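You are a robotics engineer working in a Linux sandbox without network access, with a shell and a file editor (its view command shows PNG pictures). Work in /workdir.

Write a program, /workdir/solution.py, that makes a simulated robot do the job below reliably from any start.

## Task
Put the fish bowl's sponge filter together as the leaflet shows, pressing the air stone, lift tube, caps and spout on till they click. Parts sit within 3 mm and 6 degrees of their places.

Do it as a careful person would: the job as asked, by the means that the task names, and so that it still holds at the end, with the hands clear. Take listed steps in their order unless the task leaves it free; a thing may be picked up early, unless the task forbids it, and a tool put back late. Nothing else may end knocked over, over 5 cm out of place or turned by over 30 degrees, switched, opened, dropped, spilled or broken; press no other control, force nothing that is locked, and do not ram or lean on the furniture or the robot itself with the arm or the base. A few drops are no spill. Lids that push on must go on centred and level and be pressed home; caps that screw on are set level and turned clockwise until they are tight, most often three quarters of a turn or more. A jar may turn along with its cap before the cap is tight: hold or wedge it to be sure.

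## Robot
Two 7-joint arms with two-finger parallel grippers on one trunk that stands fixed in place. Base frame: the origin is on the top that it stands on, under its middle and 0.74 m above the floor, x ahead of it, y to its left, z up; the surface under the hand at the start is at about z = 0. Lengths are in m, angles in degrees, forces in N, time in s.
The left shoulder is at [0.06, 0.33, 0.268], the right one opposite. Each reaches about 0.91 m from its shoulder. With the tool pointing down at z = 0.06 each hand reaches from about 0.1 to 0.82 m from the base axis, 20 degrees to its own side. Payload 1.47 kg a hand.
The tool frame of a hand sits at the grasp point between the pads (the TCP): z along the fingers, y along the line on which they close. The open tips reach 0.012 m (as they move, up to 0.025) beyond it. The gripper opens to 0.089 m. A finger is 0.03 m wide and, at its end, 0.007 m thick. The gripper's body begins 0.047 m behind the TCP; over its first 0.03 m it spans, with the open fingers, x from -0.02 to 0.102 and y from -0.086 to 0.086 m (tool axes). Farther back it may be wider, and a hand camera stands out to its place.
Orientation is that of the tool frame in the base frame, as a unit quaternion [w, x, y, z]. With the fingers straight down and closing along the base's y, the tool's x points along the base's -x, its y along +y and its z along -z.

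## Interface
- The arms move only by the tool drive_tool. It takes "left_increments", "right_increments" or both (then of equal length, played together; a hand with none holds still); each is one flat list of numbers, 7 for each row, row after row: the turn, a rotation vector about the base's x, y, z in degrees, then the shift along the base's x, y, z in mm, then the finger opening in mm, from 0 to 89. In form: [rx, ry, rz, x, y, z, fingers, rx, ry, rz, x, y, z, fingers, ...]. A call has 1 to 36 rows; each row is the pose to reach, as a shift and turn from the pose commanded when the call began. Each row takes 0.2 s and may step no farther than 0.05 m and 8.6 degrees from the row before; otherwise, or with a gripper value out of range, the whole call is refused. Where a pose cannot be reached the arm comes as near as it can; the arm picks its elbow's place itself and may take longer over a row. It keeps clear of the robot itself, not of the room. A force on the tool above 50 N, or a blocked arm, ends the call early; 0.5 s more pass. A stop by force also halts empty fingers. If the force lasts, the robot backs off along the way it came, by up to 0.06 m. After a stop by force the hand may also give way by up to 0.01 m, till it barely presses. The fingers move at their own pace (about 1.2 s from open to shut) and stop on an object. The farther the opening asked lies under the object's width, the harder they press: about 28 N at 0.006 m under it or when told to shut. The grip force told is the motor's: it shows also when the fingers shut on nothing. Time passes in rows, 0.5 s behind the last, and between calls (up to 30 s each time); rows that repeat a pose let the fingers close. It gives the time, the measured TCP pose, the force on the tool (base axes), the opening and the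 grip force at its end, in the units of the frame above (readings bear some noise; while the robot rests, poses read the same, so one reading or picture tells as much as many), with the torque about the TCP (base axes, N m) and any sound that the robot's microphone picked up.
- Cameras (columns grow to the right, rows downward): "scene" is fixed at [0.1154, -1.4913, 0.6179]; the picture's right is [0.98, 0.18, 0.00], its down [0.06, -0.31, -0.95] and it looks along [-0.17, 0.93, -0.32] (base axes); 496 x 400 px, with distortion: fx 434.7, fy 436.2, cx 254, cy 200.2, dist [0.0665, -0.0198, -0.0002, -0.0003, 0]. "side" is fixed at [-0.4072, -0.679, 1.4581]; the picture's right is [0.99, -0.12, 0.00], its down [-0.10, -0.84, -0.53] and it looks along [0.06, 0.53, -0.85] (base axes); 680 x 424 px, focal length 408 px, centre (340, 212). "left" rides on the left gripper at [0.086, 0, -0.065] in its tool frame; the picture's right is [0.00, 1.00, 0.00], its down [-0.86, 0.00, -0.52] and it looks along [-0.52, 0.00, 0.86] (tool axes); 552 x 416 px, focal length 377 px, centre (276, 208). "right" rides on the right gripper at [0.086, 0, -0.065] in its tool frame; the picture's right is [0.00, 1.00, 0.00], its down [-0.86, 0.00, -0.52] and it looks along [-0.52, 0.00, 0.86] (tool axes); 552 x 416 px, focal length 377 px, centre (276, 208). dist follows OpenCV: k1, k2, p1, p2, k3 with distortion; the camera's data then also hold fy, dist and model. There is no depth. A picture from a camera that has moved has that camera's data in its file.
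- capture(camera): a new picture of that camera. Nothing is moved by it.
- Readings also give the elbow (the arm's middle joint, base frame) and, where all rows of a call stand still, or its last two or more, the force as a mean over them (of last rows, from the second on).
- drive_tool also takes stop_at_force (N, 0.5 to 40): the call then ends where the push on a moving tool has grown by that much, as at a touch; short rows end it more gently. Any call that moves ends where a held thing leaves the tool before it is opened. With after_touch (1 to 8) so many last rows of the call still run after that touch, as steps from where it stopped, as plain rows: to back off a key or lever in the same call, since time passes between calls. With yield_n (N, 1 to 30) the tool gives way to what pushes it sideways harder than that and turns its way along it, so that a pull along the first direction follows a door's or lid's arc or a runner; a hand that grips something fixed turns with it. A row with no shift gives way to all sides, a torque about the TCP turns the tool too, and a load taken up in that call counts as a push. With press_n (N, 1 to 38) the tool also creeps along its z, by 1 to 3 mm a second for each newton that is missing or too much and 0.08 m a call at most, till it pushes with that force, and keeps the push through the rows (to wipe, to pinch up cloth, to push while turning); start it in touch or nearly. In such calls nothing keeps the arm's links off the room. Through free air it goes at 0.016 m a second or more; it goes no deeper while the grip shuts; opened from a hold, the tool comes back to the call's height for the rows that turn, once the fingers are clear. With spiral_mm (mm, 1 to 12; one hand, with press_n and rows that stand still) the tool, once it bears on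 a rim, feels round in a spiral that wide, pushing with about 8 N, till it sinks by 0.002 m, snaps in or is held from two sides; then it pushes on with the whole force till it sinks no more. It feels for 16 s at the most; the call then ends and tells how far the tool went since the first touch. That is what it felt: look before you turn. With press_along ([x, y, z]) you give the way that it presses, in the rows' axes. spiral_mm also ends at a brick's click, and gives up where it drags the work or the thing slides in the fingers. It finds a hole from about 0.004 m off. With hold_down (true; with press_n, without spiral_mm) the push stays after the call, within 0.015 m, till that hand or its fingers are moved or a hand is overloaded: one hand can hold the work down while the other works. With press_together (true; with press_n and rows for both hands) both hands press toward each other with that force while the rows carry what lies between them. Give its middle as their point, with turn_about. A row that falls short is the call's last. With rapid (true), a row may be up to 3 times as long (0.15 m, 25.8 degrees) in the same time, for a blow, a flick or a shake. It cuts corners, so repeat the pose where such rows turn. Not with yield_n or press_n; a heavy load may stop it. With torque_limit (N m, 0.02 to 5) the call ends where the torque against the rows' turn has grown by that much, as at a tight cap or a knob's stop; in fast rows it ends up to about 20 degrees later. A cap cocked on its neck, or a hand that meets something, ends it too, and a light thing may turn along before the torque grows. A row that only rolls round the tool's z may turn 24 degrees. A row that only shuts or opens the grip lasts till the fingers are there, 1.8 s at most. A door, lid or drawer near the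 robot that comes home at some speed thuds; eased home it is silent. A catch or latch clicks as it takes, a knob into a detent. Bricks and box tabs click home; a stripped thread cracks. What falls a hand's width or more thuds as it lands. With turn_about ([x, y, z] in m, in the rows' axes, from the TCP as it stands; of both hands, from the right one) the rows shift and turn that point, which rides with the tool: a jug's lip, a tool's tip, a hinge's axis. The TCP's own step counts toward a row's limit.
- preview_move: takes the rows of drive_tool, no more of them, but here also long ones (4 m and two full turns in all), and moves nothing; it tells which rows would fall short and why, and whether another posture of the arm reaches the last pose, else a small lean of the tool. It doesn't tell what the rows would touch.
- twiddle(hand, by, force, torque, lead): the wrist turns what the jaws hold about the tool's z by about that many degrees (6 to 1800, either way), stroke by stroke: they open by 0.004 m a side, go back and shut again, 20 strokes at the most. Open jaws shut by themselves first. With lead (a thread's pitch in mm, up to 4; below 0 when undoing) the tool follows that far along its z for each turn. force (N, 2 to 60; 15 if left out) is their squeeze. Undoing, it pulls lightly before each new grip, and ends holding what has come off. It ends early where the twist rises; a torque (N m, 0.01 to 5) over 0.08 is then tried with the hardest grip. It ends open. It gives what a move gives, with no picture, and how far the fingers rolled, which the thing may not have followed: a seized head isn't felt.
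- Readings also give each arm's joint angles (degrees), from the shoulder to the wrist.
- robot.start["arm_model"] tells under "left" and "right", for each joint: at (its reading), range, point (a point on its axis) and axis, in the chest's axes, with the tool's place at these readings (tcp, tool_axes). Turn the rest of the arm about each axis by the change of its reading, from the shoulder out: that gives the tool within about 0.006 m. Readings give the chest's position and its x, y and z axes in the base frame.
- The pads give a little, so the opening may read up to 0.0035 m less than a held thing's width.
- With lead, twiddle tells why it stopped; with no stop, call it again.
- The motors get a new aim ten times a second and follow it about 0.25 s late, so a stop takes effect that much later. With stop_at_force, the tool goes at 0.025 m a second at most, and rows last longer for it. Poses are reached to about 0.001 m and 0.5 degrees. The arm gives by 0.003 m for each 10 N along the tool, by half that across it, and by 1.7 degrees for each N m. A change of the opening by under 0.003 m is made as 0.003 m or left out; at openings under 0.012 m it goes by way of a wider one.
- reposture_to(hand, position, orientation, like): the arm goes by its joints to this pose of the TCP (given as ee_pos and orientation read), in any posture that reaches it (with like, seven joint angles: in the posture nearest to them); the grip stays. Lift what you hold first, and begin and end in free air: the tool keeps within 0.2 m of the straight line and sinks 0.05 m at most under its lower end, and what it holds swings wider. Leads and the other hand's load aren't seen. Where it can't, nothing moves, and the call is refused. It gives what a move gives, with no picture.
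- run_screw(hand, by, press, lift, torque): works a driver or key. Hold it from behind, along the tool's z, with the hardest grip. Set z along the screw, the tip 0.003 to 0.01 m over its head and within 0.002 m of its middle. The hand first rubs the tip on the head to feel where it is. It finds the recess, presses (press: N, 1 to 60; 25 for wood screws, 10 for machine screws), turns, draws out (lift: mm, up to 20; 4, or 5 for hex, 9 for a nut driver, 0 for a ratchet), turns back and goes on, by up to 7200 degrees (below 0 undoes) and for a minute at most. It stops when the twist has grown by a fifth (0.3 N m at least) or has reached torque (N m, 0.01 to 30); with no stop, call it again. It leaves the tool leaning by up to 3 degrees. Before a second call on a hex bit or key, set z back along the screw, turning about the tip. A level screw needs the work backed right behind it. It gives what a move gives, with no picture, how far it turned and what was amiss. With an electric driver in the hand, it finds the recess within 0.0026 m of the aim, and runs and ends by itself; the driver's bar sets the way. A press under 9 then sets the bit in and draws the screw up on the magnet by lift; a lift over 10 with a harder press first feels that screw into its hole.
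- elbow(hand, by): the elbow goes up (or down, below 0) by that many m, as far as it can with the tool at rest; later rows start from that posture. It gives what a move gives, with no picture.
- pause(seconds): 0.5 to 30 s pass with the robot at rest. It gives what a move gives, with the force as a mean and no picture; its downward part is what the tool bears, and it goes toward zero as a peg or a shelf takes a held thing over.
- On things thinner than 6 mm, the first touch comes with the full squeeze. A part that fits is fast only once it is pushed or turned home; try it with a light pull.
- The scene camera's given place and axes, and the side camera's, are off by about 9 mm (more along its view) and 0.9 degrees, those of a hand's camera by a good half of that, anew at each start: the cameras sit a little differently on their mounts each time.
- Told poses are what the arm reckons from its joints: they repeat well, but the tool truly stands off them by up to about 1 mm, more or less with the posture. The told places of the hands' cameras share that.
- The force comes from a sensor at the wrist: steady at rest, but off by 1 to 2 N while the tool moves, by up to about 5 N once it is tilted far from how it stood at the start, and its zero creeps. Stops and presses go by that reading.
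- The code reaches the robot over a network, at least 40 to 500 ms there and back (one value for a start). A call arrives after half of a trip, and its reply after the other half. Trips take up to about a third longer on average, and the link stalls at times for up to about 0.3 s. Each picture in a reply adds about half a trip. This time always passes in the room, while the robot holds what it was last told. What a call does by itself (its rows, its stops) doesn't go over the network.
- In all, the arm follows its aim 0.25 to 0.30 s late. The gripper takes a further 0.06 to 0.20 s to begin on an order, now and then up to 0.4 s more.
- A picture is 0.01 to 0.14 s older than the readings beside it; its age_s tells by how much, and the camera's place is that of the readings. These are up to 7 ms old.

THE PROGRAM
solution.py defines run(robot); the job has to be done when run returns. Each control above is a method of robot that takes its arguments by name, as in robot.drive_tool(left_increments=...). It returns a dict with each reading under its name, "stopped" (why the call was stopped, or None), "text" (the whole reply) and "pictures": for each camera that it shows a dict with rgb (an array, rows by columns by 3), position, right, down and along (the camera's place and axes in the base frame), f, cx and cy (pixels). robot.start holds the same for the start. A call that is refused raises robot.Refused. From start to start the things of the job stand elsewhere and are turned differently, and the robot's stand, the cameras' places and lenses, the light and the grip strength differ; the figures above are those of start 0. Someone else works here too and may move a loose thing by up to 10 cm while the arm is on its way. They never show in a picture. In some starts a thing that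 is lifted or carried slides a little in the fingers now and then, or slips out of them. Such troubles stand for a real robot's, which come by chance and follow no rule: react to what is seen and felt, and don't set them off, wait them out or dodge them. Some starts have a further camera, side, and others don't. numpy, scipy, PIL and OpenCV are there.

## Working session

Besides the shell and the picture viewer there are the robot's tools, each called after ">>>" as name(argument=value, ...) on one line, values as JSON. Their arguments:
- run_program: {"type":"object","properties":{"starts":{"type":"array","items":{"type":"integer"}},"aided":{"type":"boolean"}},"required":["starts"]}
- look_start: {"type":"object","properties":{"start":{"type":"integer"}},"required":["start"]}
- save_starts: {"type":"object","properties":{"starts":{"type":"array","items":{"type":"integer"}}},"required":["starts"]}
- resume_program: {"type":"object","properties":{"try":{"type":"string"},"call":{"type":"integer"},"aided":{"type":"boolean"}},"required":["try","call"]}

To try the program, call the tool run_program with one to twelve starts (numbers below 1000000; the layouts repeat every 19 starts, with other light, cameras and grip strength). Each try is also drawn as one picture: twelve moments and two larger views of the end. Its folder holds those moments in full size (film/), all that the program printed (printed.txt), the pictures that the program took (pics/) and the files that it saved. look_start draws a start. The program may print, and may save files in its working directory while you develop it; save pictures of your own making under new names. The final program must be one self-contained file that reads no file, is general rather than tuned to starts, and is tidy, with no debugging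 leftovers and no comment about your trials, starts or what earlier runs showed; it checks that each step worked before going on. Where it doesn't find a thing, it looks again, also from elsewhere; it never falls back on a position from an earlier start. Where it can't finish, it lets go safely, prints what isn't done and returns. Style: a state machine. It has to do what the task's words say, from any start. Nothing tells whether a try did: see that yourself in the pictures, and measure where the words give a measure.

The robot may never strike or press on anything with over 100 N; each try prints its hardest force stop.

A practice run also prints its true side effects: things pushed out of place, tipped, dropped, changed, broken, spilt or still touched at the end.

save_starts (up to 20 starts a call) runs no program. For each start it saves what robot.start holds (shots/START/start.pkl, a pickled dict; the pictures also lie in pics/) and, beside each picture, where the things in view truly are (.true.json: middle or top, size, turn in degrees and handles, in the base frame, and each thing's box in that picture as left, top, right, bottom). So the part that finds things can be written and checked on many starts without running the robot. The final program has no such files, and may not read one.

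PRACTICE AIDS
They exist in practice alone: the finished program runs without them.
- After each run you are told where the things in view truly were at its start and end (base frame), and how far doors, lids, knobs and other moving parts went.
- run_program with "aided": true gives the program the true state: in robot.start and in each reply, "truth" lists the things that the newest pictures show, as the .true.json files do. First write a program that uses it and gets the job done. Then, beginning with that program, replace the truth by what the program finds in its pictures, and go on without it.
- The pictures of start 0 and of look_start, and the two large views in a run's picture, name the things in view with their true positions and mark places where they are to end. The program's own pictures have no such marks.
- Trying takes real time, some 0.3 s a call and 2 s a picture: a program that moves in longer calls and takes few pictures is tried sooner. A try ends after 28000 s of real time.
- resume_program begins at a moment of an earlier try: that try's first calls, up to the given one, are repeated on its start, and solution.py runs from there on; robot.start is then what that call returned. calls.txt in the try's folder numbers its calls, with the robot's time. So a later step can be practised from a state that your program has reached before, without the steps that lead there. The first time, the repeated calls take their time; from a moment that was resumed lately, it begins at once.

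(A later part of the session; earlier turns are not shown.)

>>> run_program(starts=[40,41,42,43,44,45,46,47,48,49,50,51], aided=true)

```text
start 40: the program ran to its end; ended at 1082 s after 672 calls; force stops 0; side effects: none; picture: runs/032_start40/film.png
truly, at the start (base frame, m): strainer tube middle [0.315, 0.18, 0.055], turned -90.0 degrees; coarse filter sponge middle [0.17, 0.263, 0.025], turned 6.0 degrees; fine filter sponge middle [0.268, -0.197, 0.021], turned -113.0 degrees; strainer tube middle [0.255, 0.18, 0.055], turned -90.0 degrees; coarse filter sponge middle [0.13, 0.157, 0.02], turned 81.0 degrees; fine filter sponge middle [0.261, -0.043, 0.025], turned -23.0 degrees; air stone middle [0.189, -0.143, 0.014], turned 56.0 degrees; lift tube middle [0.315, -0.03, 0.058], turned -90.0 degrees; filter spout middle [0.188, 0.069, 0.023], turned 68.0 degrees; strainer cap middle [0.131, -0.027, 0.007], turned 120.0 degrees; strainer cap middle [0.362, 0.246, 0.016], turned -106.0 degrees; filter leaflet middle [0.495, 0.071, 0.133], turned -90.0 degrees; candle cup middle [0.34, 0.395, 0.026], turned -90.0 degrees; candle cup middle [0.26, 0.395, 0.026], turned -90.0 degrees; filter foot middle [0.286, 0.075, 0.028], turned -90.0 degrees; second window handle middle [0.678, 0.357, 0.537], turned to 0.0 degrees (shut 0.0, open 90.0)
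truly, at the end (base frame, m): strainer tube middle [0.281, 0.042, 0.061], turned 171.0 degrees; coarse filter sponge middle [0.281, 0.042, 0.051], turned -45.0 degrees; fine filter sponge middle [0.281, 0.042, 0.082], turned 105.0 degrees; coarse filter sponge middle [0.281, 0.11, 0.051], turned -168.0 degrees; fine filter sponge middle [0.281, 0.11, 0.082], turned 117.0 degrees; lift tube middle [0.281, 0.076, 0.082], turned 165.0 degrees; filter spout middle [0.272, 0.076, 0.137], turned -90.0 degrees; strainer cap middle [0.281, 0.042, 0.105], turned 30.0 degrees; strainer cap middle [0.281, 0.11, 0.105], turned -92.0 degrees; pink candle middle [0.17, 0.638, 0.059], turned -90.0 degrees; crystal ball middle [0.18, 0.88, 0.028], turned -90.0 degrees; crystal ball middle [0.26, 0.88, 0.028], turned -90.0 degrees; green candle middle [0.17, 0.593, 0.059], turned -90.0 degrees; candle holder base middle [0.3, 0.675, 0.105], turned -90.0 degrees; cream candle middle [0.17, 0.548, 0.059], turned -90.0 degrees; dark green work board middle [0.26, 0.675, 0.005], turned -90.0 degrees
truly, parts that move: second window handle turns from 0 (shut) to 90 (open) degrees: 0 at the start, 0 to 0 on the way, 0 at the end
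air stone fitted
lift tube fitted
strainer tube fitted
strainer tube fitted
coarse sponge fitted
coarse sponge fitted
fine sponge fitted
fine sponge fitted
cap fitted
cap fitted
spout fitted
the filter is put together

start 41: the program ran to its end; ended at 1861 s after 1115 calls; force stops 0; side effects: none; picture: runs/032_start41/film.png
truly, at the start (base frame, m): strainer tube middle [0.315, 0.08, 0.055], turned -90.0 degrees; coarse filter sponge middle [0.356, 0.241, 0.025], turned -101.0 degrees; fine filter sponge middle [0.309, -0.307, 0.02], turned 136.0 degrees; strainer tube middle [0.255, 0.08, 0.055], turned -90.0 degrees; coarse filter sponge middle [0.197, 0.184, 0.025], turned -101.0 degrees; fine filter sponge middle [0.13, -0.056, 0.02], turned -142.0 degrees; air stone middle [0.264, -0.234, 0.014], turned 9.0 degrees; lift tube middle [0.315, -0.13, 0.058], turned -90.0 degrees; filter spout middle [0.24, -0.131, 0.023], turned -111.0 degrees; strainer cap middle [0.13, 0.018, 0.007], turned -55.0 degrees; strainer cap middle [0.18, -0.163, 0.016], turned -167.0 degrees; filter leaflet middle [0.5, -0.072, 0.133], turned -88.0 degrees; second window handle middle [0.679, 0.257, 0.537], turned to 0.0 degrees (shut 0.0, open 90.0); filter foot middle [0.286, -0.025, 0.028], turned -90.0 degrees; beige work board middle [0.26, -0.025, 0.014], turned -90.0 degrees; candle cup middle [0.34, 0.295, 0.026], turned -90.0 degrees
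truly, at the end (base frame, m): strainer tube middle [0.282, -0.054, 0.061], turned -7.0 degrees; coarse filter sponge middle [0.282, -0.055, 0.051], turned -43.0 degrees; fine filter sponge middle [0.282, -0.054, 0.082], turned 127.0 degrees; strainer tube middle [0.281, 0.013, 0.061], turned -8.0 degrees; coarse filter sponge middle [0.281, 0.014, 0.051], turned 41.0 degrees; fine filter sponge middle [0.281, 0.013, 0.082], turned 147.0 degrees; lift tube middle [0.281, -0.021, 0.082], turned 90.0 degrees; filter spout middle [0.273, -0.021, 0.137], turned -89.0 degrees; strainer cap middle [0.281, 0.013, 0.105], turned -136.0 degrees; strainer cap middle [0.282, -0.054, 0.105], turned -91.0 degrees; crystal ball middle [0.18, 0.78, 0.028], turned -90.0 degrees; crystal ball middle [0.26, 0.78, 0.028], turned -90.0 degrees; spool spacer middle [0.17, 0.6, 0.016], turned -90.0 degrees; pink candle middle [0.17, 0.538, 0.059], turned -90.0 degrees; green candle middle [0.17, 0.493, 0.059], turned -90.0 degrees; candle holder base middle [0.3, 0.575, 0.105], turned -90.0 degrees
truly, parts that move: second window handle turns from 0 (shut) to 90 (open) degrees: 0 at the start, 0 to 0 on the way, 0 at the end
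air stone fitted
lift tube fitted
thread: the strainer tube does not go on
thread: the strainer tube does not go on
strainer tube fitted
thread: the strainer tube does not go on
strainer tube fitted
coarse sponge fitted
thread: the coarse sponge does not go on
coarse sponge fitted
thread: the fine sponge does not go on
thread: the fine sponge does not go on
thread: the fine sponge does not go on
thread: the fine sponge does not go on
fine sponge fitted
fine sponge fitted
thread: the cap does not go on
cap fitted
thread: the cap does not go on
cap fitted
spout fitted
the filter is put together

start 42: the program ran to its end; ended at 1179 s after 617 calls; force stops 0; side effects: none; picture: runs/032_start42/film.png
truly, at the start (base frame, m): strainer tube middle [0.315, 0.18, 0.055], turned -90.0 degrees; coarse filter sponge middle [0.333, 0.301, 0.025], turned -151.0 degrees; fine filter sponge middle [0.326, -0.104, 0.025], turned -109.0 degrees; strainer tube middle [0.255, 0.18, 0.055], turned -90.0 degrees; coarse filter sponge middle [0.218, 0.282, 0.025], turned 111.0 degrees; fine filter sponge middle [0.22, -0.152, 0.025], turned -38.0 degrees; air stone middle [0.162, -0.072, 0.014], turned -11.0 degrees; lift tube middle [0.315, -0.03, 0.058], turned -90.0 degrees; filter spout middle [0.128, -0.045, 0.011], turned -79.0 degrees; strainer cap middle [0.171, 0.166, 0.016], turned -112.0 degrees; strainer cap middle [0.145, 0.113, 0.013], turned -171.0 degrees; candle cup middle [0.34, 0.395, 0.026], turned -90.0 degrees; drip dish middle [0.35, 0.47, 0.016], turned -90.0 degrees; candle holder leaflet middle [0.504, 0.675, 0.133], turned -90.0 degrees; filter leaflet middle [0.5, 0.131, 0.133], turned -88.0 degrees; candle cup middle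 [0.26, 0.395, 0.026], turned -90.0 degrees
truly, at the end (base frame, m): coarse filter sponge middle [0.28, 0.04, 0.051], turned 177.0 degrees; fine filter sponge middle [0.281, 0.108, 0.082], turned -107.0 degrees; strainer tube middle [0.281, 0.108, 0.061], turned 180.0 degrees; coarse filter sponge middle [0.281, 0.108, 0.051], turned -90.0 degrees; fine filter sponge middle [0.28, 0.04, 0.082], turned -167.0 degrees; lift tube middle [0.281, 0.074, 0.082], turned -91.0 degrees; filter spout middle [0.272, 0.074, 0.137], turned -91.0 degrees; strainer cap middle [0.281, 0.108, 0.105], turned 107.0 degrees; strainer cap middle [0.281, 0.04, 0.105], turned -109.0 degrees; pink candle middle [0.17, 0.638, 0.059], turned -90.0 degrees; crystal ball middle [0.18, 0.88, 0.028], turned -90.0 degrees; crystal ball middle [0.26, 0.88, 0.028], turned -90.0 degrees; green candle middle [0.17, 0.593, 0.059], turned -90.0 degrees; candle holder base middle [0.3, 0.675, 0.105], turned -90.0 degrees; dark green work board middle [0.26, 0.675, 0.005], turned -90.0 degrees; cream candle middle [0.17, 0.548, 0.059], turned -90.0 degrees
air stone fitted
lift tube fitted
strainer tube fitted
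strainer tube fitted
coarse sponge fitted
thread: the coarse sponge does not go on
coarse sponge fitted
fine sponge fitted
fine sponge fitted
cap fitted
cap fitted
spout fitted
the filter is put together

start 43: the program ran to its end; ended at 1244 s after 700 calls; force stops 0; side effects: none; picture: runs/032_start43/film.png
truly, at the start (base frame, m): strainer tube middle [0.365, 0.13, 0.055], turned -90.0 degrees; coarse filter sponge middle [0.369, 0.198, 0.025], turned 91.0 degrees; fine filter sponge middle [0.418, -0.254, 0.02], turned 49.0 degrees; strainer tube middle [0.305, 0.13, 0.055], turned -90.0 degrees; coarse filter sponge middle [0.246, 0.283, 0.025], turned -9.0 degrees; fine filter sponge middle [0.182, -0.092, 0.02], turned -132.0 degrees; air stone middle [0.301, -0.209, 0.014], turned -139.0 degrees; lift tube middle [0.365, -0.08, 0.058], turned -90.0 degrees; filter spout middle [0.242, -0.01, 0.023], turned 127.0 degrees; strainer cap middle [0.218, 0.142, 0.016], turned -179.0 degrees; strainer cap middle [0.4, 0.297, 0.012], turned 63.0 degrees; filter leaflet middle [0.552, 0.01, 0.133], turned -91.0 degrees; candle cup middle [0.39, 0.345, 0.026], turned -90.0 degrees; filter foot middle [0.336, 0.025, 0.028], turned -90.0 degrees; candle cup middle [0.31, 0.345, 0.026], turned -90.0 degrees; beige work board middle [0.31, 0.025, 0.014], turned -90.0 degrees
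truly, at the end (base frame, m): strainer tube middle [0.328, -0.006, 0.061], turned -7.0 degrees; coarse filter sponge middle [0.33, 0.062, 0.051], turned 117.0 degrees; fine filter sponge middle [0.329, -0.006, 0.082], turned -130.0 degrees; strainer tube middle [0.33, 0.062, 0.061], turned 28.0 degrees; coarse filter sponge middle [0.329, -0.006, 0.051], turned -31.0 degrees; fine filter sponge middle [0.33, 0.062, 0.082], turned -45.0 degrees; lift tube middle [0.329, 0.028, 0.082], turned 84.0 degrees; filter spout middle [0.321, 0.028, 0.137], turned -90.0 degrees; strainer cap middle [0.33, 0.062, 0.105], turned 59.0 degrees; strainer cap middle [0.328, -0.006, 0.105], turned 89.0 degrees; crystal ball middle [0.23, 0.83, 0.028], turned -90.0 degrees; crystal ball middle [0.31, 0.83, 0.028], turned -90.0 degrees; pink candle middle [0.22, 0.588, 0.059], turned -90.0 degrees; green candle middle [0.22, 0.543, 0.059], turned -90.0 degrees; crystal ball middle [0.39, 0.83, 0.028], turned -90.0 degrees; dark green work board middle [0.31, 0.625, 0.005], turned -90.0 degrees
air stone fitted
lift tube fitted
thread: the strainer tube does not go on
strainer tube fitted
strainer tube fitted
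coarse sponge fitted
coarse sponge fitted
fine sponge fitted
fine sponge fitted
align: the right arm was stopped on its way
recover: the cap is no longer between the fingers
cap fitted
cap fitted
spout fitted
the filter is put together

start 44: the program ran to its end; ended at 1256 s after 766 calls; force stops 0; side effects: none; picture: runs/032_start44/film.png
truly, at the start (base frame, m): strainer tube middle [0.415, 0.13, 0.055], turned -90.0 degrees; coarse filter sponge middle [0.382, 0.283, 0.025], turned 142.0 degrees; fine filter sponge middle [0.484, -0.246, 0.02], turned -44.0 degrees; strainer tube middle [0.355, 0.13, 0.055], turned -90.0 degrees; coarse filter sponge middle [0.272, 0.223, 0.025], turned 162.0 degrees; fine filter sponge middle [0.23, 0.121, 0.02], turned -151.0 degrees; air stone middle [0.257, -0.252, 0.005], turned 91.0 degrees; lift tube middle [0.415, -0.08, 0.058], turned -90.0 degrees; filter spout middle [0.302, 0.001, 0.023], turned -165.0 degrees; strainer cap middle [0.462, 0.163, 0.016], turned 40.0 degrees; filter foot middle [0.386, 0.025, 0.028], turned -90.0 degrees; beige work board middle [0.36, 0.025, 0.014], turned -90.0 degrees; filter leaflet middle [0.604, 0.048, 0.133], turned -87.0 degrees; candle cup middle [0.36, 0.345, 0.026], turned -90.0 degrees; candle cup middle [0.44, 0.345, 0.026], turned -90.0 degrees; candle cup middle [0.28, 0.345, 0.026], turned -90.0 degrees
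truly, at the end (base frame, m): strainer tube middle [0.376, -0.01, 0.061], turned -6.0 degrees; coarse filter sponge middle [0.376, -0.009, 0.051], turned 126.0 degrees; fine filter sponge middle [0.376, -0.01, 0.082], turned 78.0 degrees; strainer tube middle [0.376, 0.058, 0.061], turned 174.0 degrees; coarse filter sponge middle [0.376, 0.058, 0.051], turned 18.0 degrees; fine filter sponge middle [0.375, 0.058, 0.082], turned -56.0 degrees; air stone middle [0.376, 0.024, 0.052], turned 150.0 degrees; lift tube middle [0.376, 0.024, 0.082], turned 1.0 degrees; filter spout middle [0.367, 0.024, 0.137], turned -90.0 degrees; strainer cap middle [0.376, -0.01, 0.105], turned -178.0 degrees; strainer cap middle [0.376, 0.058, 0.105], turned -61.0 degrees; crystal ball middle [0.28, 0.83, 0.028], turned -90.0 degrees; pink candle middle [0.27, 0.588, 0.059], turned -90.0 degrees; crystal ball middle [0.36, 0.83, 0.028], turned -90.0 degrees; green candle middle [0.27, 0.543, 0.059], turned -90.0 degrees; candle block middle [0.27, 0.543, 0.022], turned -90.0 degrees
air stone fitted
lift tube fitted
thread: the strainer tube does not go on
thread: the strainer tube does not go on
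strainer tube fitted
strainer tube fitted
pick: the coarse sponge is no longer under the hand
thread: the coarse sponge does not go on
coarse sponge fitted
coarse sponge fitted
fine sponge fitted
fine sponge fitted
cap fitted
cap fitted
spout fitted
the filter is put together

start 45: the program ran to its end; ended at 1464 s after 858 calls; force stops 0; side effects: none; picture: runs/032_start45/film.png
truly, at the start (base frame, m): strainer tube middle [0.415, 0.23, 0.055], turned -90.0 degrees; coarse filter sponge middle [0.227, 0.361, 0.02], turned 95.0 degrees; fine filter sponge middle [0.369, -0.131, 0.025], turned -118.0 degrees; strainer tube middle [0.355, 0.23, 0.055], turned -90.0 degrees; coarse filter sponge middle [0.369, 0.35, 0.025], turned 95.0 degrees; fine filter sponge middle [0.231, 0.191, 0.02], turned 26.0 degrees; air stone middle [0.485, 0.283, 0.005], turned -65.0 degrees; lift tube middle [0.415, 0.02, 0.058], turned -90.0 degrees; filter spout middle [0.219, -0.093, 0.011], turned -92.0 degrees; strainer cap middle [0.3, 0.107, 0.016], turned 86.0 degrees; strainer cap middle [0.468, 0.35, 0.016], turned -158.0 degrees; candle cup middle [0.44, 0.445, 0.026], turned -90.0 degrees; candle cup middle [0.36, 0.445, 0.026], turned -90.0 degrees; drip dish middle [0.45, 0.52, 0.016], turned -90.0 degrees; drip dish middle [0.365, 0.52, 0.016], turned -90.0 degrees; filter leaflet middle [0.595, 0.125, 0.133], turned -90.0 degrees
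truly, at the end (base frame, m): strainer tube middle [0.38, 0.091, 0.061], turned 25.0 degrees; coarse filter sponge middle [0.38, 0.092, 0.051], turned 59.0 degrees; fine filter sponge middle [0.38, 0.091, 0.082], turned 167.0 degrees; strainer tube middle [0.379, 0.159, 0.061], turned 179.0 degrees; coarse filter sponge middle [0.379, 0.159, 0.051], turned -96.0 degrees; fine filter sponge middle [0.379, 0.159, 0.082], turned 120.0 degrees; lift tube middle [0.38, 0.125, 0.082], turned 76.0 degrees; filter spout middle [0.371, 0.125, 0.137], turned -90.0 degrees; strainer cap middle [0.379, 0.159, 0.105], turned -1.0 degrees; strainer cap middle [0.38, 0.091, 0.105], turned -104.0 degrees; pink candle middle [0.27, 0.688, 0.059], turned -90.0 degrees; green candle middle [0.27, 0.643, 0.059], turned -90.0 degrees; cream candle middle [0.27, 0.598, 0.059], turned -90.0 degrees; crystal ball middle [0.28, 0.93, 0.028], turned -90.0 degrees; candle block middle [0.27, 0.643, 0.022], turned -90.0 degrees; dark green work board middle [0.36, 0.725, 0.005], turned -90.0 degrees
air stone fitted
lift tube fitted
strainer tube fitted
thread: the strainer tube does not go on
strainer tube fitted
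pick: the coarse sponge is no longer under the hand
coarse sponge fitted
coarse sponge fitted
fine sponge fitted
thread: the fine sponge does not go on
fine sponge fitted
cap fitted
cap fitted
spout fitted
the filter is put together

start 46: the program ran to its end; ended at 952 s after 565 calls; force stops 0; side effects: none; picture: runs/032_start46/film.png
truly, at the start (base frame, m): strainer tube middle [0.415, 0.13, 0.055], turned -90.0 degrees; coarse filter sponge middle [0.305, -0.033, 0.025], turned -8.0 degrees; fine filter sponge middle [0.453, -0.133, 0.025], turned 51.0 degrees; strainer tube middle [0.355, 0.13, 0.055], turned -90.0 degrees; coarse filter sponge middle [0.379, 0.195, 0.025], turned -36.0 degrees; fine filter sponge middle [0.253, -0.196, 0.025], turned 129.0 degrees; air stone middle [0.231, 0.018, 0.005], turned -50.0 degrees; lift tube middle [0.415, -0.08, 0.058], turned -90.0 degrees; filter spout middle [0.366, -0.26, 0.011], turned 45.0 degrees; strainer cap middle [0.262, 0.069, 0.016], turned 19.0 degrees; strainer cap middle [0.243, 0.149, 0.013], turned -113.0 degrees; candle cup middle [0.44, 0.345, 0.026], turned -90.0 degrees; candle cup middle [0.36, 0.345, 0.026], turned -90.0 degrees; candle cup middle [0.28, 0.345, 0.026], turned -90.0 degrees; filter foot middle [0.386, 0.025, 0.028], turned -90.0 degrees; filter leaflet middle [0.603, 0.022, 0.133], turned -88.0 degrees
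truly, at the end (base frame, m): strainer tube middle [0.379, -0.009, 0.061], turned -31.0 degrees; coarse filter sponge middle [0.38, 0.058, 0.051], turned -155.0 degrees; fine filter sponge middle [0.381, 0.059, 0.082], turned -60.0 degrees; strainer tube middle [0.38, 0.059, 0.061], turned 171.0 degrees; coarse filter sponge middle [0.379, -0.01, 0.051], turned 152.0 degrees; fine filter sponge middle [0.38, -0.009, 0.082], turned 25.0 degrees; lift tube middle [0.38, 0.025, 0.082], turned 90.0 degrees; filter spout middle [0.371, 0.025, 0.137], turned -90.0 degrees; strainer cap middle [0.38, 0.059, 0.105], turned -177.0 degrees; strainer cap middle [0.379, -0.009, 0.105], turned 2.0 degrees; crystal ball middle [0.28, 0.83, 0.028], turned -90.0 degrees; pink candle middle [0.27, 0.588, 0.059], turned -90.0 degrees; crystal ball middle [0.36, 0.83, 0.028], turned -90.0 degrees; green candle middle [0.27, 0.543, 0.059], turned -90.0 degrees; candle block middle [0.27, 0.543, 0.022], turned -90.0 degrees; cream candle middle [0.27, 0.498, 0.059], turned -90.0 degrees
air stone fitted
lift tube fitted
strainer tube fitted
strainer tube fitted
coarse sponge fitted
coarse sponge fitted
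fine sponge fitted
fine sponge fitted
cap fitted
cap fitted
spout fitted
the filter is put together

start 47: the program ran to its end; ended at 1287 s after 739 calls; force stops 0; side effects: none; picture: runs/032_start47/film.png
truly, at the start (base frame, m): strainer tube middle [0.365, 0.18, 0.055], turned -90.0 degrees; coarse filter sponge middle [0.257, 0.301, 0.025], turned 149.0 degrees; fine filter sponge middle [0.409, -0.254, 0.016], turned 178.0 degrees; strainer tube middle [0.305, 0.18, 0.055], turned -90.0 degrees; coarse filter sponge middle [0.219, 0.091, 0.025], turned -124.0 degrees; fine filter sponge middle [0.297, -0.201, 0.021], turned 157.0 degrees; air stone middle [0.241, 0.241, 0.014], turned 126.0 degrees; lift tube middle [0.365, -0.03, 0.058], turned -90.0 degrees; filter spout middle [0.18, -0.02, 0.014], turned -17.0 degrees; strainer cap middle [0.246, 0.03, 0.016], turned -7.0 degrees; strainer cap middle [0.182, -0.1, 0.007], turned 18.0 degrees; candle cup middle [0.39, 0.395, 0.026], turned -90.0 degrees; candle cup middle [0.31, 0.395, 0.026], turned -90.0 degrees; drip dish middle [0.4, 0.47, 0.016], turned -90.0 degrees; filter leaflet middle [0.544, 0.063, 0.133], turned -93.0 degrees; second window handle middle [0.728, 0.357, 0.537], turned to 0.0 degrees (shut 0.0, open 90.0)
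truly, at the end (base frame, m): strainer tube middle [0.332, 0.04, 0.061], turned 172.0 degrees; coarse filter sponge middle [0.332, 0.041, 0.051], turned 28.0 degrees; fine filter sponge middle [0.332, 0.041, 0.082], turned 75.0 degrees; coarse filter sponge middle [0.331, 0.108, 0.051], turned -176.0 degrees; fine filter sponge middle [0.331, 0.108, 0.082], turned 169.0 degrees; lift tube middle [0.331, 0.075, 0.082], turned 91.0 degrees; filter spout middle [0.323, 0.074, 0.137], turned -89.0 degrees; strainer cap middle [0.331, 0.108, 0.105], turned 31.0 degrees; strainer cap middle [0.332, 0.04, 0.105], turned -87.0 degrees; crystal ball middle [0.23, 0.88, 0.028], turned -90.0 degrees; crystal ball middle [0.31, 0.88, 0.028], turned -90.0 degrees; cream candle middle [0.22, 0.548, 0.059], turned -90.0 degrees; candle block middle [0.22, 0.593, 0.022], turned -90.0 degrees; dark green work board middle [0.31, 0.675, 0.005], turned -90.0 degrees; candle holder base middle [0.35, 0.675, 0.105], turned -90.0 degrees; crystal ball middle [0.39, 0.88, 0.028], turned -90.0 degrees
truly, parts that move: second window handle turns from 0 (shut) to 90 (open) degrees: 0 at the start, 0 to 0 on the way, 0 at the end
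air stone fitted
lift tube fitted
strainer tube fitted
strainer tube fitted
coarse sponge fitted
thread: the coarse sponge does not go on
thread: the coarse sponge does not go on
thread: the coarse sponge does not go on
coarse sponge fitted
thread: the fine sponge does not go on
align: the fine sponge is far out of line with its seat
fine sponge fitted
fine sponge fitted
cap fitted
cap fitted
spout fitted
the filter is put together

start 48: the program ran to its end; ended at 1296 s after 739 calls; force stops 0; side effects: none; picture: runs/032_start48/film.png
truly, at the start (base frame, m): strainer tube middle [0.365, 0.13, 0.055], turned -90.0 degrees; coarse filter sponge middle [0.188, -0.007, 0.021], turned 26.0 degrees; fine filter sponge middle [0.347, -0.249, 0.021], turned -127.0 degrees; strainer tube middle [0.305, 0.13, 0.055], turned -90.0 degrees; coarse filter sponge middle [0.213, 0.225, 0.025], turned -123.0 degrees; fine filter sponge middle [0.189, -0.195, 0.022], turned -45.0 degrees; air stone middle [0.403, 0.245, 0.014], turned 2.0 degrees; lift tube middle [0.365, -0.08, 0.058], turned -90.0 degrees; filter spout middle [0.303, -0.141, 0.023], turned -13.0 degrees; strainer cap middle [0.336, 0.276, 0.016], turned -4.0 degrees; strainer cap middle [0.228, -0.086, 0.016], turned 162.0 degrees; filter leaflet middle [0.547, 0.018, 0.133], turned -87.0 degrees; filter foot middle [0.336, 0.025, 0.028], turned -90.0 degrees; beige work board middle [0.31, 0.025, 0.014], turned -90.0 degrees; candle cup middle [0.39, 0.345, 0.026], turned -90.0 degrees; candle cup middle [0.31, 0.345, 0.026], turned -90.0 degrees
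truly, at the end (base frame, m): strainer tube middle [0.33, -0.008, 0.061], turned -8.0 degrees; coarse filter sponge middle [0.329, 0.059, 0.051], turned 121.0 degrees; fine filter sponge middle [0.33, -0.008, 0.082], turned 76.0 degrees; strainer tube middle [0.329, 0.06, 0.061], turned -9.0 degrees; coarse filter sponge middle [0.33, -0.008, 0.051], turned -120.0 degrees; fine filter sponge middle [0.329, 0.06, 0.082], turned -134.0 degrees; lift tube middle [0.329, 0.026, 0.082], turned 89.0 degrees; filter spout middle [0.321, 0.026, 0.137], turned -89.0 degrees; strainer cap middle [0.33, -0.008, 0.105], turned 32.0 degrees; strainer cap middle [0.329, 0.06, 0.105], turned 58.0 degrees; crystal ball middle [0.23, 0.83, 0.028], turned -90.0 degrees; pink candle middle [0.22, 0.588, 0.059], turned -90.0 degrees; crystal ball middle [0.31, 0.83, 0.028], turned -90.0 degrees; green candle middle [0.22, 0.543, 0.059], turned -90.0 degrees; crystal ball middle [0.39, 0.83, 0.028], turned -90.0 degrees; dark green work board middle [0.31, 0.625, 0.005], turned -90.0 degrees
air stone fitted
lift tube fitted
strainer tube fitted
strainer tube fitted
thread: the coarse sponge does not go on
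thread: the coarse sponge does not go on
coarse sponge fitted
coarse sponge fitted
fine sponge fitted
fine sponge fitted
cap fitted
thread: the cap does not go on
cap fitted
spout fitted
the filter is put together

start 49: the program ran to its end; ended at 1312 s after 753 calls; force stops 0; side effects: none; picture: runs/032_start49/film.png
truly, at the start (base frame, m): strainer tube middle [0.365, 0.13, 0.055], turned -90.0 degrees; coarse filter sponge middle [0.342, 0.249, 0.025], turned 89.0 degrees; fine filter sponge middle [0.405, -0.216, 0.025], turned 159.0 degrees; strainer tube middle [0.305, 0.13, 0.055], turned -90.0 degrees; coarse filter sponge middle [0.203, 0.204, 0.025], turned -7.0 degrees; fine filter sponge middle [0.238, -0.146, 0.025], turned 51.0 degrees; air stone middle [0.36, 0.191, 0.014], turned -22.0 degrees; lift tube middle [0.365, -0.08, 0.058], turned -90.0 degrees; filter spout middle [0.227, -0.249, 0.014], turned -143.0 degrees; strainer cap middle [0.307, -0.166, 0.016], turned 46.0 degrees; strainer cap middle [0.291, 0.251, 0.016], turned 1.0 degrees; filter leaflet middle [0.539, 0.052, 0.133], turned -90.0 degrees; filter foot middle [0.336, 0.025, 0.028], turned -90.0 degrees; beige work board middle [0.31, 0.025, 0.014], turned -90.0 degrees; candle cup middle [0.31, 0.345, 0.026], turned -90.0 degrees; candle cup middle [0.39, 0.345, 0.026], turned -90.0 degrees
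truly, at the end (base frame, m): strainer tube middle [0.33, -0.008, 0.061], turned -12.0 degrees; coarse filter sponge middle [0.33, 0.06, 0.051], turned -118.0 degrees; fine filter sponge middle [0.33, -0.008, 0.082], turned 56.0 degrees; coarse filter sponge middle [0.33, -0.008, 0.051], turned -64.0 degrees; fine filter sponge middle [0.33, 0.06, 0.082], turned 135.0 degrees; lift tube middle [0.33, 0.026, 0.082], turned 91.0 degrees; filter spout middle [0.322, 0.026, 0.137], turned -89.0 degrees; strainer cap middle [0.33, -0.008, 0.105], turned -60.0 degrees; strainer cap middle [0.33, 0.06, 0.105], turned -102.0 degrees; crystal ball middle [0.23, 0.83, 0.028], turned -90.0 degrees; crystal ball middle [0.31, 0.83, 0.028], turned -90.0 degrees; pink candle middle [0.22, 0.588, 0.059], turned -90.0 degrees; green candle middle [0.22, 0.543, 0.059], turned -90.0 degrees; crystal ball middle [0.39, 0.83, 0.028], turned -90.0 degrees; dark green work board middle [0.31, 0.625, 0.005], turned -90.0 degrees; candle block middle [0.22, 0.543, 0.022], turned -90.0 degrees
air stone fitted
lift tube fitted
strainer tube fitted
strainer tube fitted
coarse sponge fitted
coarse sponge fitted
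thread: the fine sponge does not go on
thread: the fine sponge does not go on
fine sponge fitted
fine sponge fitted
cap fitted
align: the cap is far out of line with its seat
cap fitted
pick: the left arm finds no way there
spout fitted
the filter is put together

start 50: the program ran to its end; ended at 1362 s after 872 calls; force stops 0; side effects: none; picture: runs/032_start50/film.png
truly, at the start (base frame, m): strainer tube middle [0.415, 0.08, 0.055], turned -90.0 degrees; coarse filter sponge middle [0.278, 0.129, 0.025], turned -93.0 degrees; fine filter sponge middle [0.511, -0.288, 0.016], turned 47.0 degrees; strainer tube middle [0.355, 0.08, 0.055], turned -90.0 degrees; coarse filter sponge middle [0.308, 0.197, 0.025], turned -109.0 degrees; fine filter sponge middle [0.293, -0.217, 0.025], turned -151.0 degrees; air stone middle [0.256, -0.002, 0.014], turned 21.0 degrees; lift tube middle [0.415, -0.13, 0.058], turned -90.0 degrees; filter spout middle [0.229, -0.106, 0.014], turned -40.0 degrees; strainer cap middle [0.423, 0.241, 0.013], turned 104.0 degrees; strainer cap middle [0.243, 0.2, 0.012], turned -120.0 degrees; candle cup middle [0.44, 0.295, 0.026], turned -90.0 degrees; filter leaflet middle [0.59, -0.011, 0.133], turned -88.0 degrees; candle cup middle [0.36, 0.295, 0.026], turned -90.0 degrees; filter foot middle [0.386, -0.025, 0.028], turned -90.0 degrees; candle cup middle [0.28, 0.295, 0.026], turned -90.0 degrees
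truly, at the end (base frame, m): strainer tube middle [0.383, -0.058, 0.061], turned 12.0 degrees; coarse filter sponge middle [0.379, 0.009, 0.051], turned 3.0 degrees; fine filter sponge middle [0.383, -0.057, 0.082], turned -118.0 degrees; strainer tube middle [0.379, 0.009, 0.061], turned 174.0 degrees; coarse filter sponge middle [0.383, -0.057, 0.051], turned -94.0 degrees; fine filter sponge middle [0.379, 0.009, 0.082], turned 73.0 degrees; lift tube middle [0.381, -0.024, 0.082], turned 18.0 degrees; filter spout middle [0.372, -0.025, 0.137], turned -87.0 degrees; strainer cap middle [0.383, -0.058, 0.105], turned 94.0 degrees; strainer cap middle [0.379, 0.009, 0.105], turned -52.0 degrees; crystal ball middle [0.36, 0.78, 0.028], turned -90.0 degrees; pink candle middle [0.27, 0.538, 0.059], turned -90.0 degrees; green candle middle [0.27, 0.493, 0.059], turned -90.0 degrees; crystal ball middle [0.44, 0.78, 0.028], turned -90.0 degrees
air stone fitted
lift tube fitted
thread: the strainer tube does not go on
thread: the strainer tube does not go on
strainer tube fitted
strainer tube fitted
coarse sponge fitted
coarse sponge fitted
fine sponge fitted
thread: the fine sponge does not go on
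fine sponge fitted
cap fitted
cap fitted
spout fitted
the filter is put together

start 51: the program ran to its end; ended at 1320 s after 752 calls; force stops 0; side effects: none; picture: runs/032_start51/film.png
truly, at the start (base frame, m): strainer tube middle [0.365, 0.23, 0.055], turned -90.0 degrees; coarse filter sponge middle [0.343, 0.366, 0.025], turned 167.0 degrees; fine filter sponge middle [0.373, -0.19, 0.016], turned 17.0 degrees; strainer tube middle [0.305, 0.23, 0.055], turned -90.0 degrees; coarse filter sponge middle [0.27, 0.304, 0.025], turned -22.0 degrees; fine filter sponge middle [0.279, -0.143, 0.022], turned 105.0 degrees; air stone middle [0.188, -0.12, 0.005], turned 178.0 degrees; lift tube middle [0.365, 0.02, 0.058], turned -90.0 degrees; filter spout middle [0.226, 0.04, 0.023], turned 10.0 degrees; strainer cap middle [0.243, 0.11, 0.016], turned 163.0 degrees; strainer cap middle [0.215, 0.212, 0.016], turned -46.0 degrees; candle cup middle [0.39, 0.445, 0.026], turned -90.0 degrees; filter leaflet middle [0.536, 0.106, 0.133], turned -89.0 degrees; drip dish middle [0.4, 0.52, 0.016], turned -90.0 degrees; candle cup middle [0.31, 0.445, 0.026], turned -90.0 degrees; second window handle middle [0.728, 0.407, 0.537], turned to 0.0 degrees (shut 0.0, open 90.0)
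truly, at the end (base frame, m): strainer tube middle [0.332, 0.092, 0.061], turned 172.0 degrees; coarse filter sponge middle [0.332, 0.092, 0.051], turned -102.0 degrees; fine filter sponge middle [0.332, 0.092, 0.082], turned -27.0 degrees; coarse filter sponge middle [0.331, 0.16, 0.051], turned -152.0 degrees; fine filter sponge middle [0.331, 0.159, 0.082], turned -57.0 degrees; lift tube middle [0.331, 0.126, 0.082], turned 13.0 degrees; filter spout middle [0.323, 0.126, 0.137], turned -88.0 degrees; strainer cap middle [0.331, 0.16, 0.105], turned 90.0 degrees; pink candle middle [0.22, 0.688, 0.059], turned -90.0 degrees; green candle middle [0.22, 0.643, 0.059], turned -90.0 degrees; cream candle middle [0.22, 0.598, 0.059], turned -90.0 degrees; crystal ball middle [0.23, 0.93, 0.028], turned -90.0 degrees; candle block middle [0.22, 0.643, 0.022], turned -90.0 degrees; dark green work board middle [0.31, 0.725, 0.005], turned -90.0 degrees; crystal ball middle [0.31, 0.93, 0.028], turned -90.0 degrees; candle holder base middle [0.35, 0.725, 0.105], turned -90.0 degrees
truly, parts that move: second window handle turns from 0 (shut) to 90 (open) degrees: 0 at the start, 0 to 0 on the way, 0 at the end
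air stone fitted
lift tube fitted
thread: the strainer tube does not go on
strainer tube fitted
strainer tube fitted
coarse sponge fitted
coarse sponge fitted
fine sponge fitted
align: the left arm was stopped on its way
recover: the fine sponge is no longer between the fingers
thread: the fine sponge does not go on
fine sponge fitted
cap fitted
thread: the cap does not go on
cap fitted
spout fitted
the filter is put together
```

```bash
cd /workdir; ls runs/032_start51 runs/032_start51/film; for s in 40 41 42 43 44 45 46 47 48 49 50 51; do tail -1 runs/032_start$s/log.txt; done; cat dev/pecks.py | head -30; cat dev/pk2.py | head -30
```

```text
runs/032_start51:
calls.txt
film
film.png
last.pkl
log.txt
ov
pics
printed.txt
solution.py
states
views.pk

runs/032_start51/film:
00_0s.png
01_37s.png
02_99s.png
03_149s.png
04_210s.png
05_294s.png
06_463s.png
07_639s.png
08_791s.png
09_929s.png
10_1147s.png
11_1320s.png
END t 1082 calls 672 pics 82 setbacks 0 cpu 51
END t 1861 calls 1115 pics 115 setbacks 10 cpu 80
END t 1179 calls 617 pics 87 setbacks 1 cpu 85
END t 1244 calls 700 pics 94 setbacks 3 cpu 54
END t 1256 calls 766 pics 91 setbacks 4 cpu 54
END t 1464 calls 858 pics 110 setbacks 4 cpu 103
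END t 952 calls 565 pics 89 setbacks 0 cpu 77
END t 1287 calls 739 pics 95 setbacks 5 cpu 52
END t 1296 calls 739 pics 94 setbacks 3 cpu 53
END t 1312 calls 753 pics 94 setbacks 4 cpu 56
END t 1362 calls 872 pics 85 setbacks 3 cpu 50
END t 1320 calls 752 pics 96 setbacks 5 cpu 54
import re,sys,glob,collections
res=collections.defaultdict(list)
for f in sorted(glob.glob(f'/workdir/runs/{sys.argv[1]}_start*/log.txt')):
    s=f.split('start')[1].split('/')[0]; L=open(f).read().split('\n'); plan=''
    for i,l in enumerate(L):
        if l.strip().startswith('plan '): m=re.search(r'plan (.).*lean \d+/(\d+)',l); plan=m[1]+m[2]
        if l.startswith('THREAD'):
            kind=l.split('] ')[1]; j=i+1
            while not re.match('[A-Z]',L[j]): j+=1
            blk=L[i:j]; ups=sum('d[0.0, 0.0, 3.0]' in x for x in blk); sp=any('spiral' in x for x in blk)
            k=j
            while k<len(L) and not re.match('CHOOSE|RECOVER|END',L[k]): k+=1
            txt='\n'.join(L[i:k]); res[kind].append(f"{s}{plan}:{ups}{'S' if sp else ''}{'P'*txt.count('PUSH')}{'!' if 'TROUBLE' in txt else ''}")
for k,v in res.items(): print(k,' '.join(v))
import re,sys,glob,numpy as np
KEY=sys.argv[2]
for f in sorted(glob.glob(f'/workdir/runs/{sys.argv[1]}_start*/log.txt')):
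    s=f.split('start')[1].split('/')[0]; L=open(f).read().split('\n')
    for i,l in enumerate(L):
        if l.strip().startswith('plan '): m=re.search(r'plan (.).*lean \d+/(\d+) yaw \S+/(\S+)',l); plan=m[1]+m[2]+' y'+m[3]; yaw=np.radians(float(m[3])); fits=[]
        if l.strip().startswith('fit') and KEY in l and 'd [' in l and 'fits' in dir(): fits.append(l[l.index('sup')+4:].replace(', ',','))
        if l.strip().startswith('target'): tg=np.array(eval(re.search(r'target (\[.*?\])',l)[1])); hm=np.array(eval(re.search(r'mid (\[.*?\])',l)[1])); tr=eval(L[i+1].strip()[6:]); tr=min(tr,key=lambda t:np.linalg.norm(t[0]-hm)) if tr else None
        if l.startswith('THREAD') and KEY in l:
            j=i+1; out=[]; ex=-np.array([np.cos(yaw),np.sin(yaw)]); ey=np.array([-np.sin(yaw),np.cos(yaw)]); first=True
            while not re.match('CHECK|RECOVER|END',L[j]):
                x=L[j]; j+=1
                if x.startswith('PRESS'): out.append('|')
                if ('stop_at' in x or 'spiral' in x) and 'tip' in x:
                    if first: first=False; continue
                    t=np.array(eval(re.search(r'tip (\[.*?\])',x)[1]))-tg; out.append('%s%+.1f%+.1f:%.0f'%('S'*('spiral' in x),t[:2]@ex,t[:2]@ey,t[2]))
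            e=np.array(tr[0])-hm if tr else np.zeros(3)
            print(s,plan,'err %+.1f%+.1f%+.1f'%(e[:2]@ex,e[:2]@ey,e[2]),'t',tr and tr[1],'::',' '.join(out))
            if len(sys.argv)>3: print('        ',' ; '.join(fits[1:3]))
```

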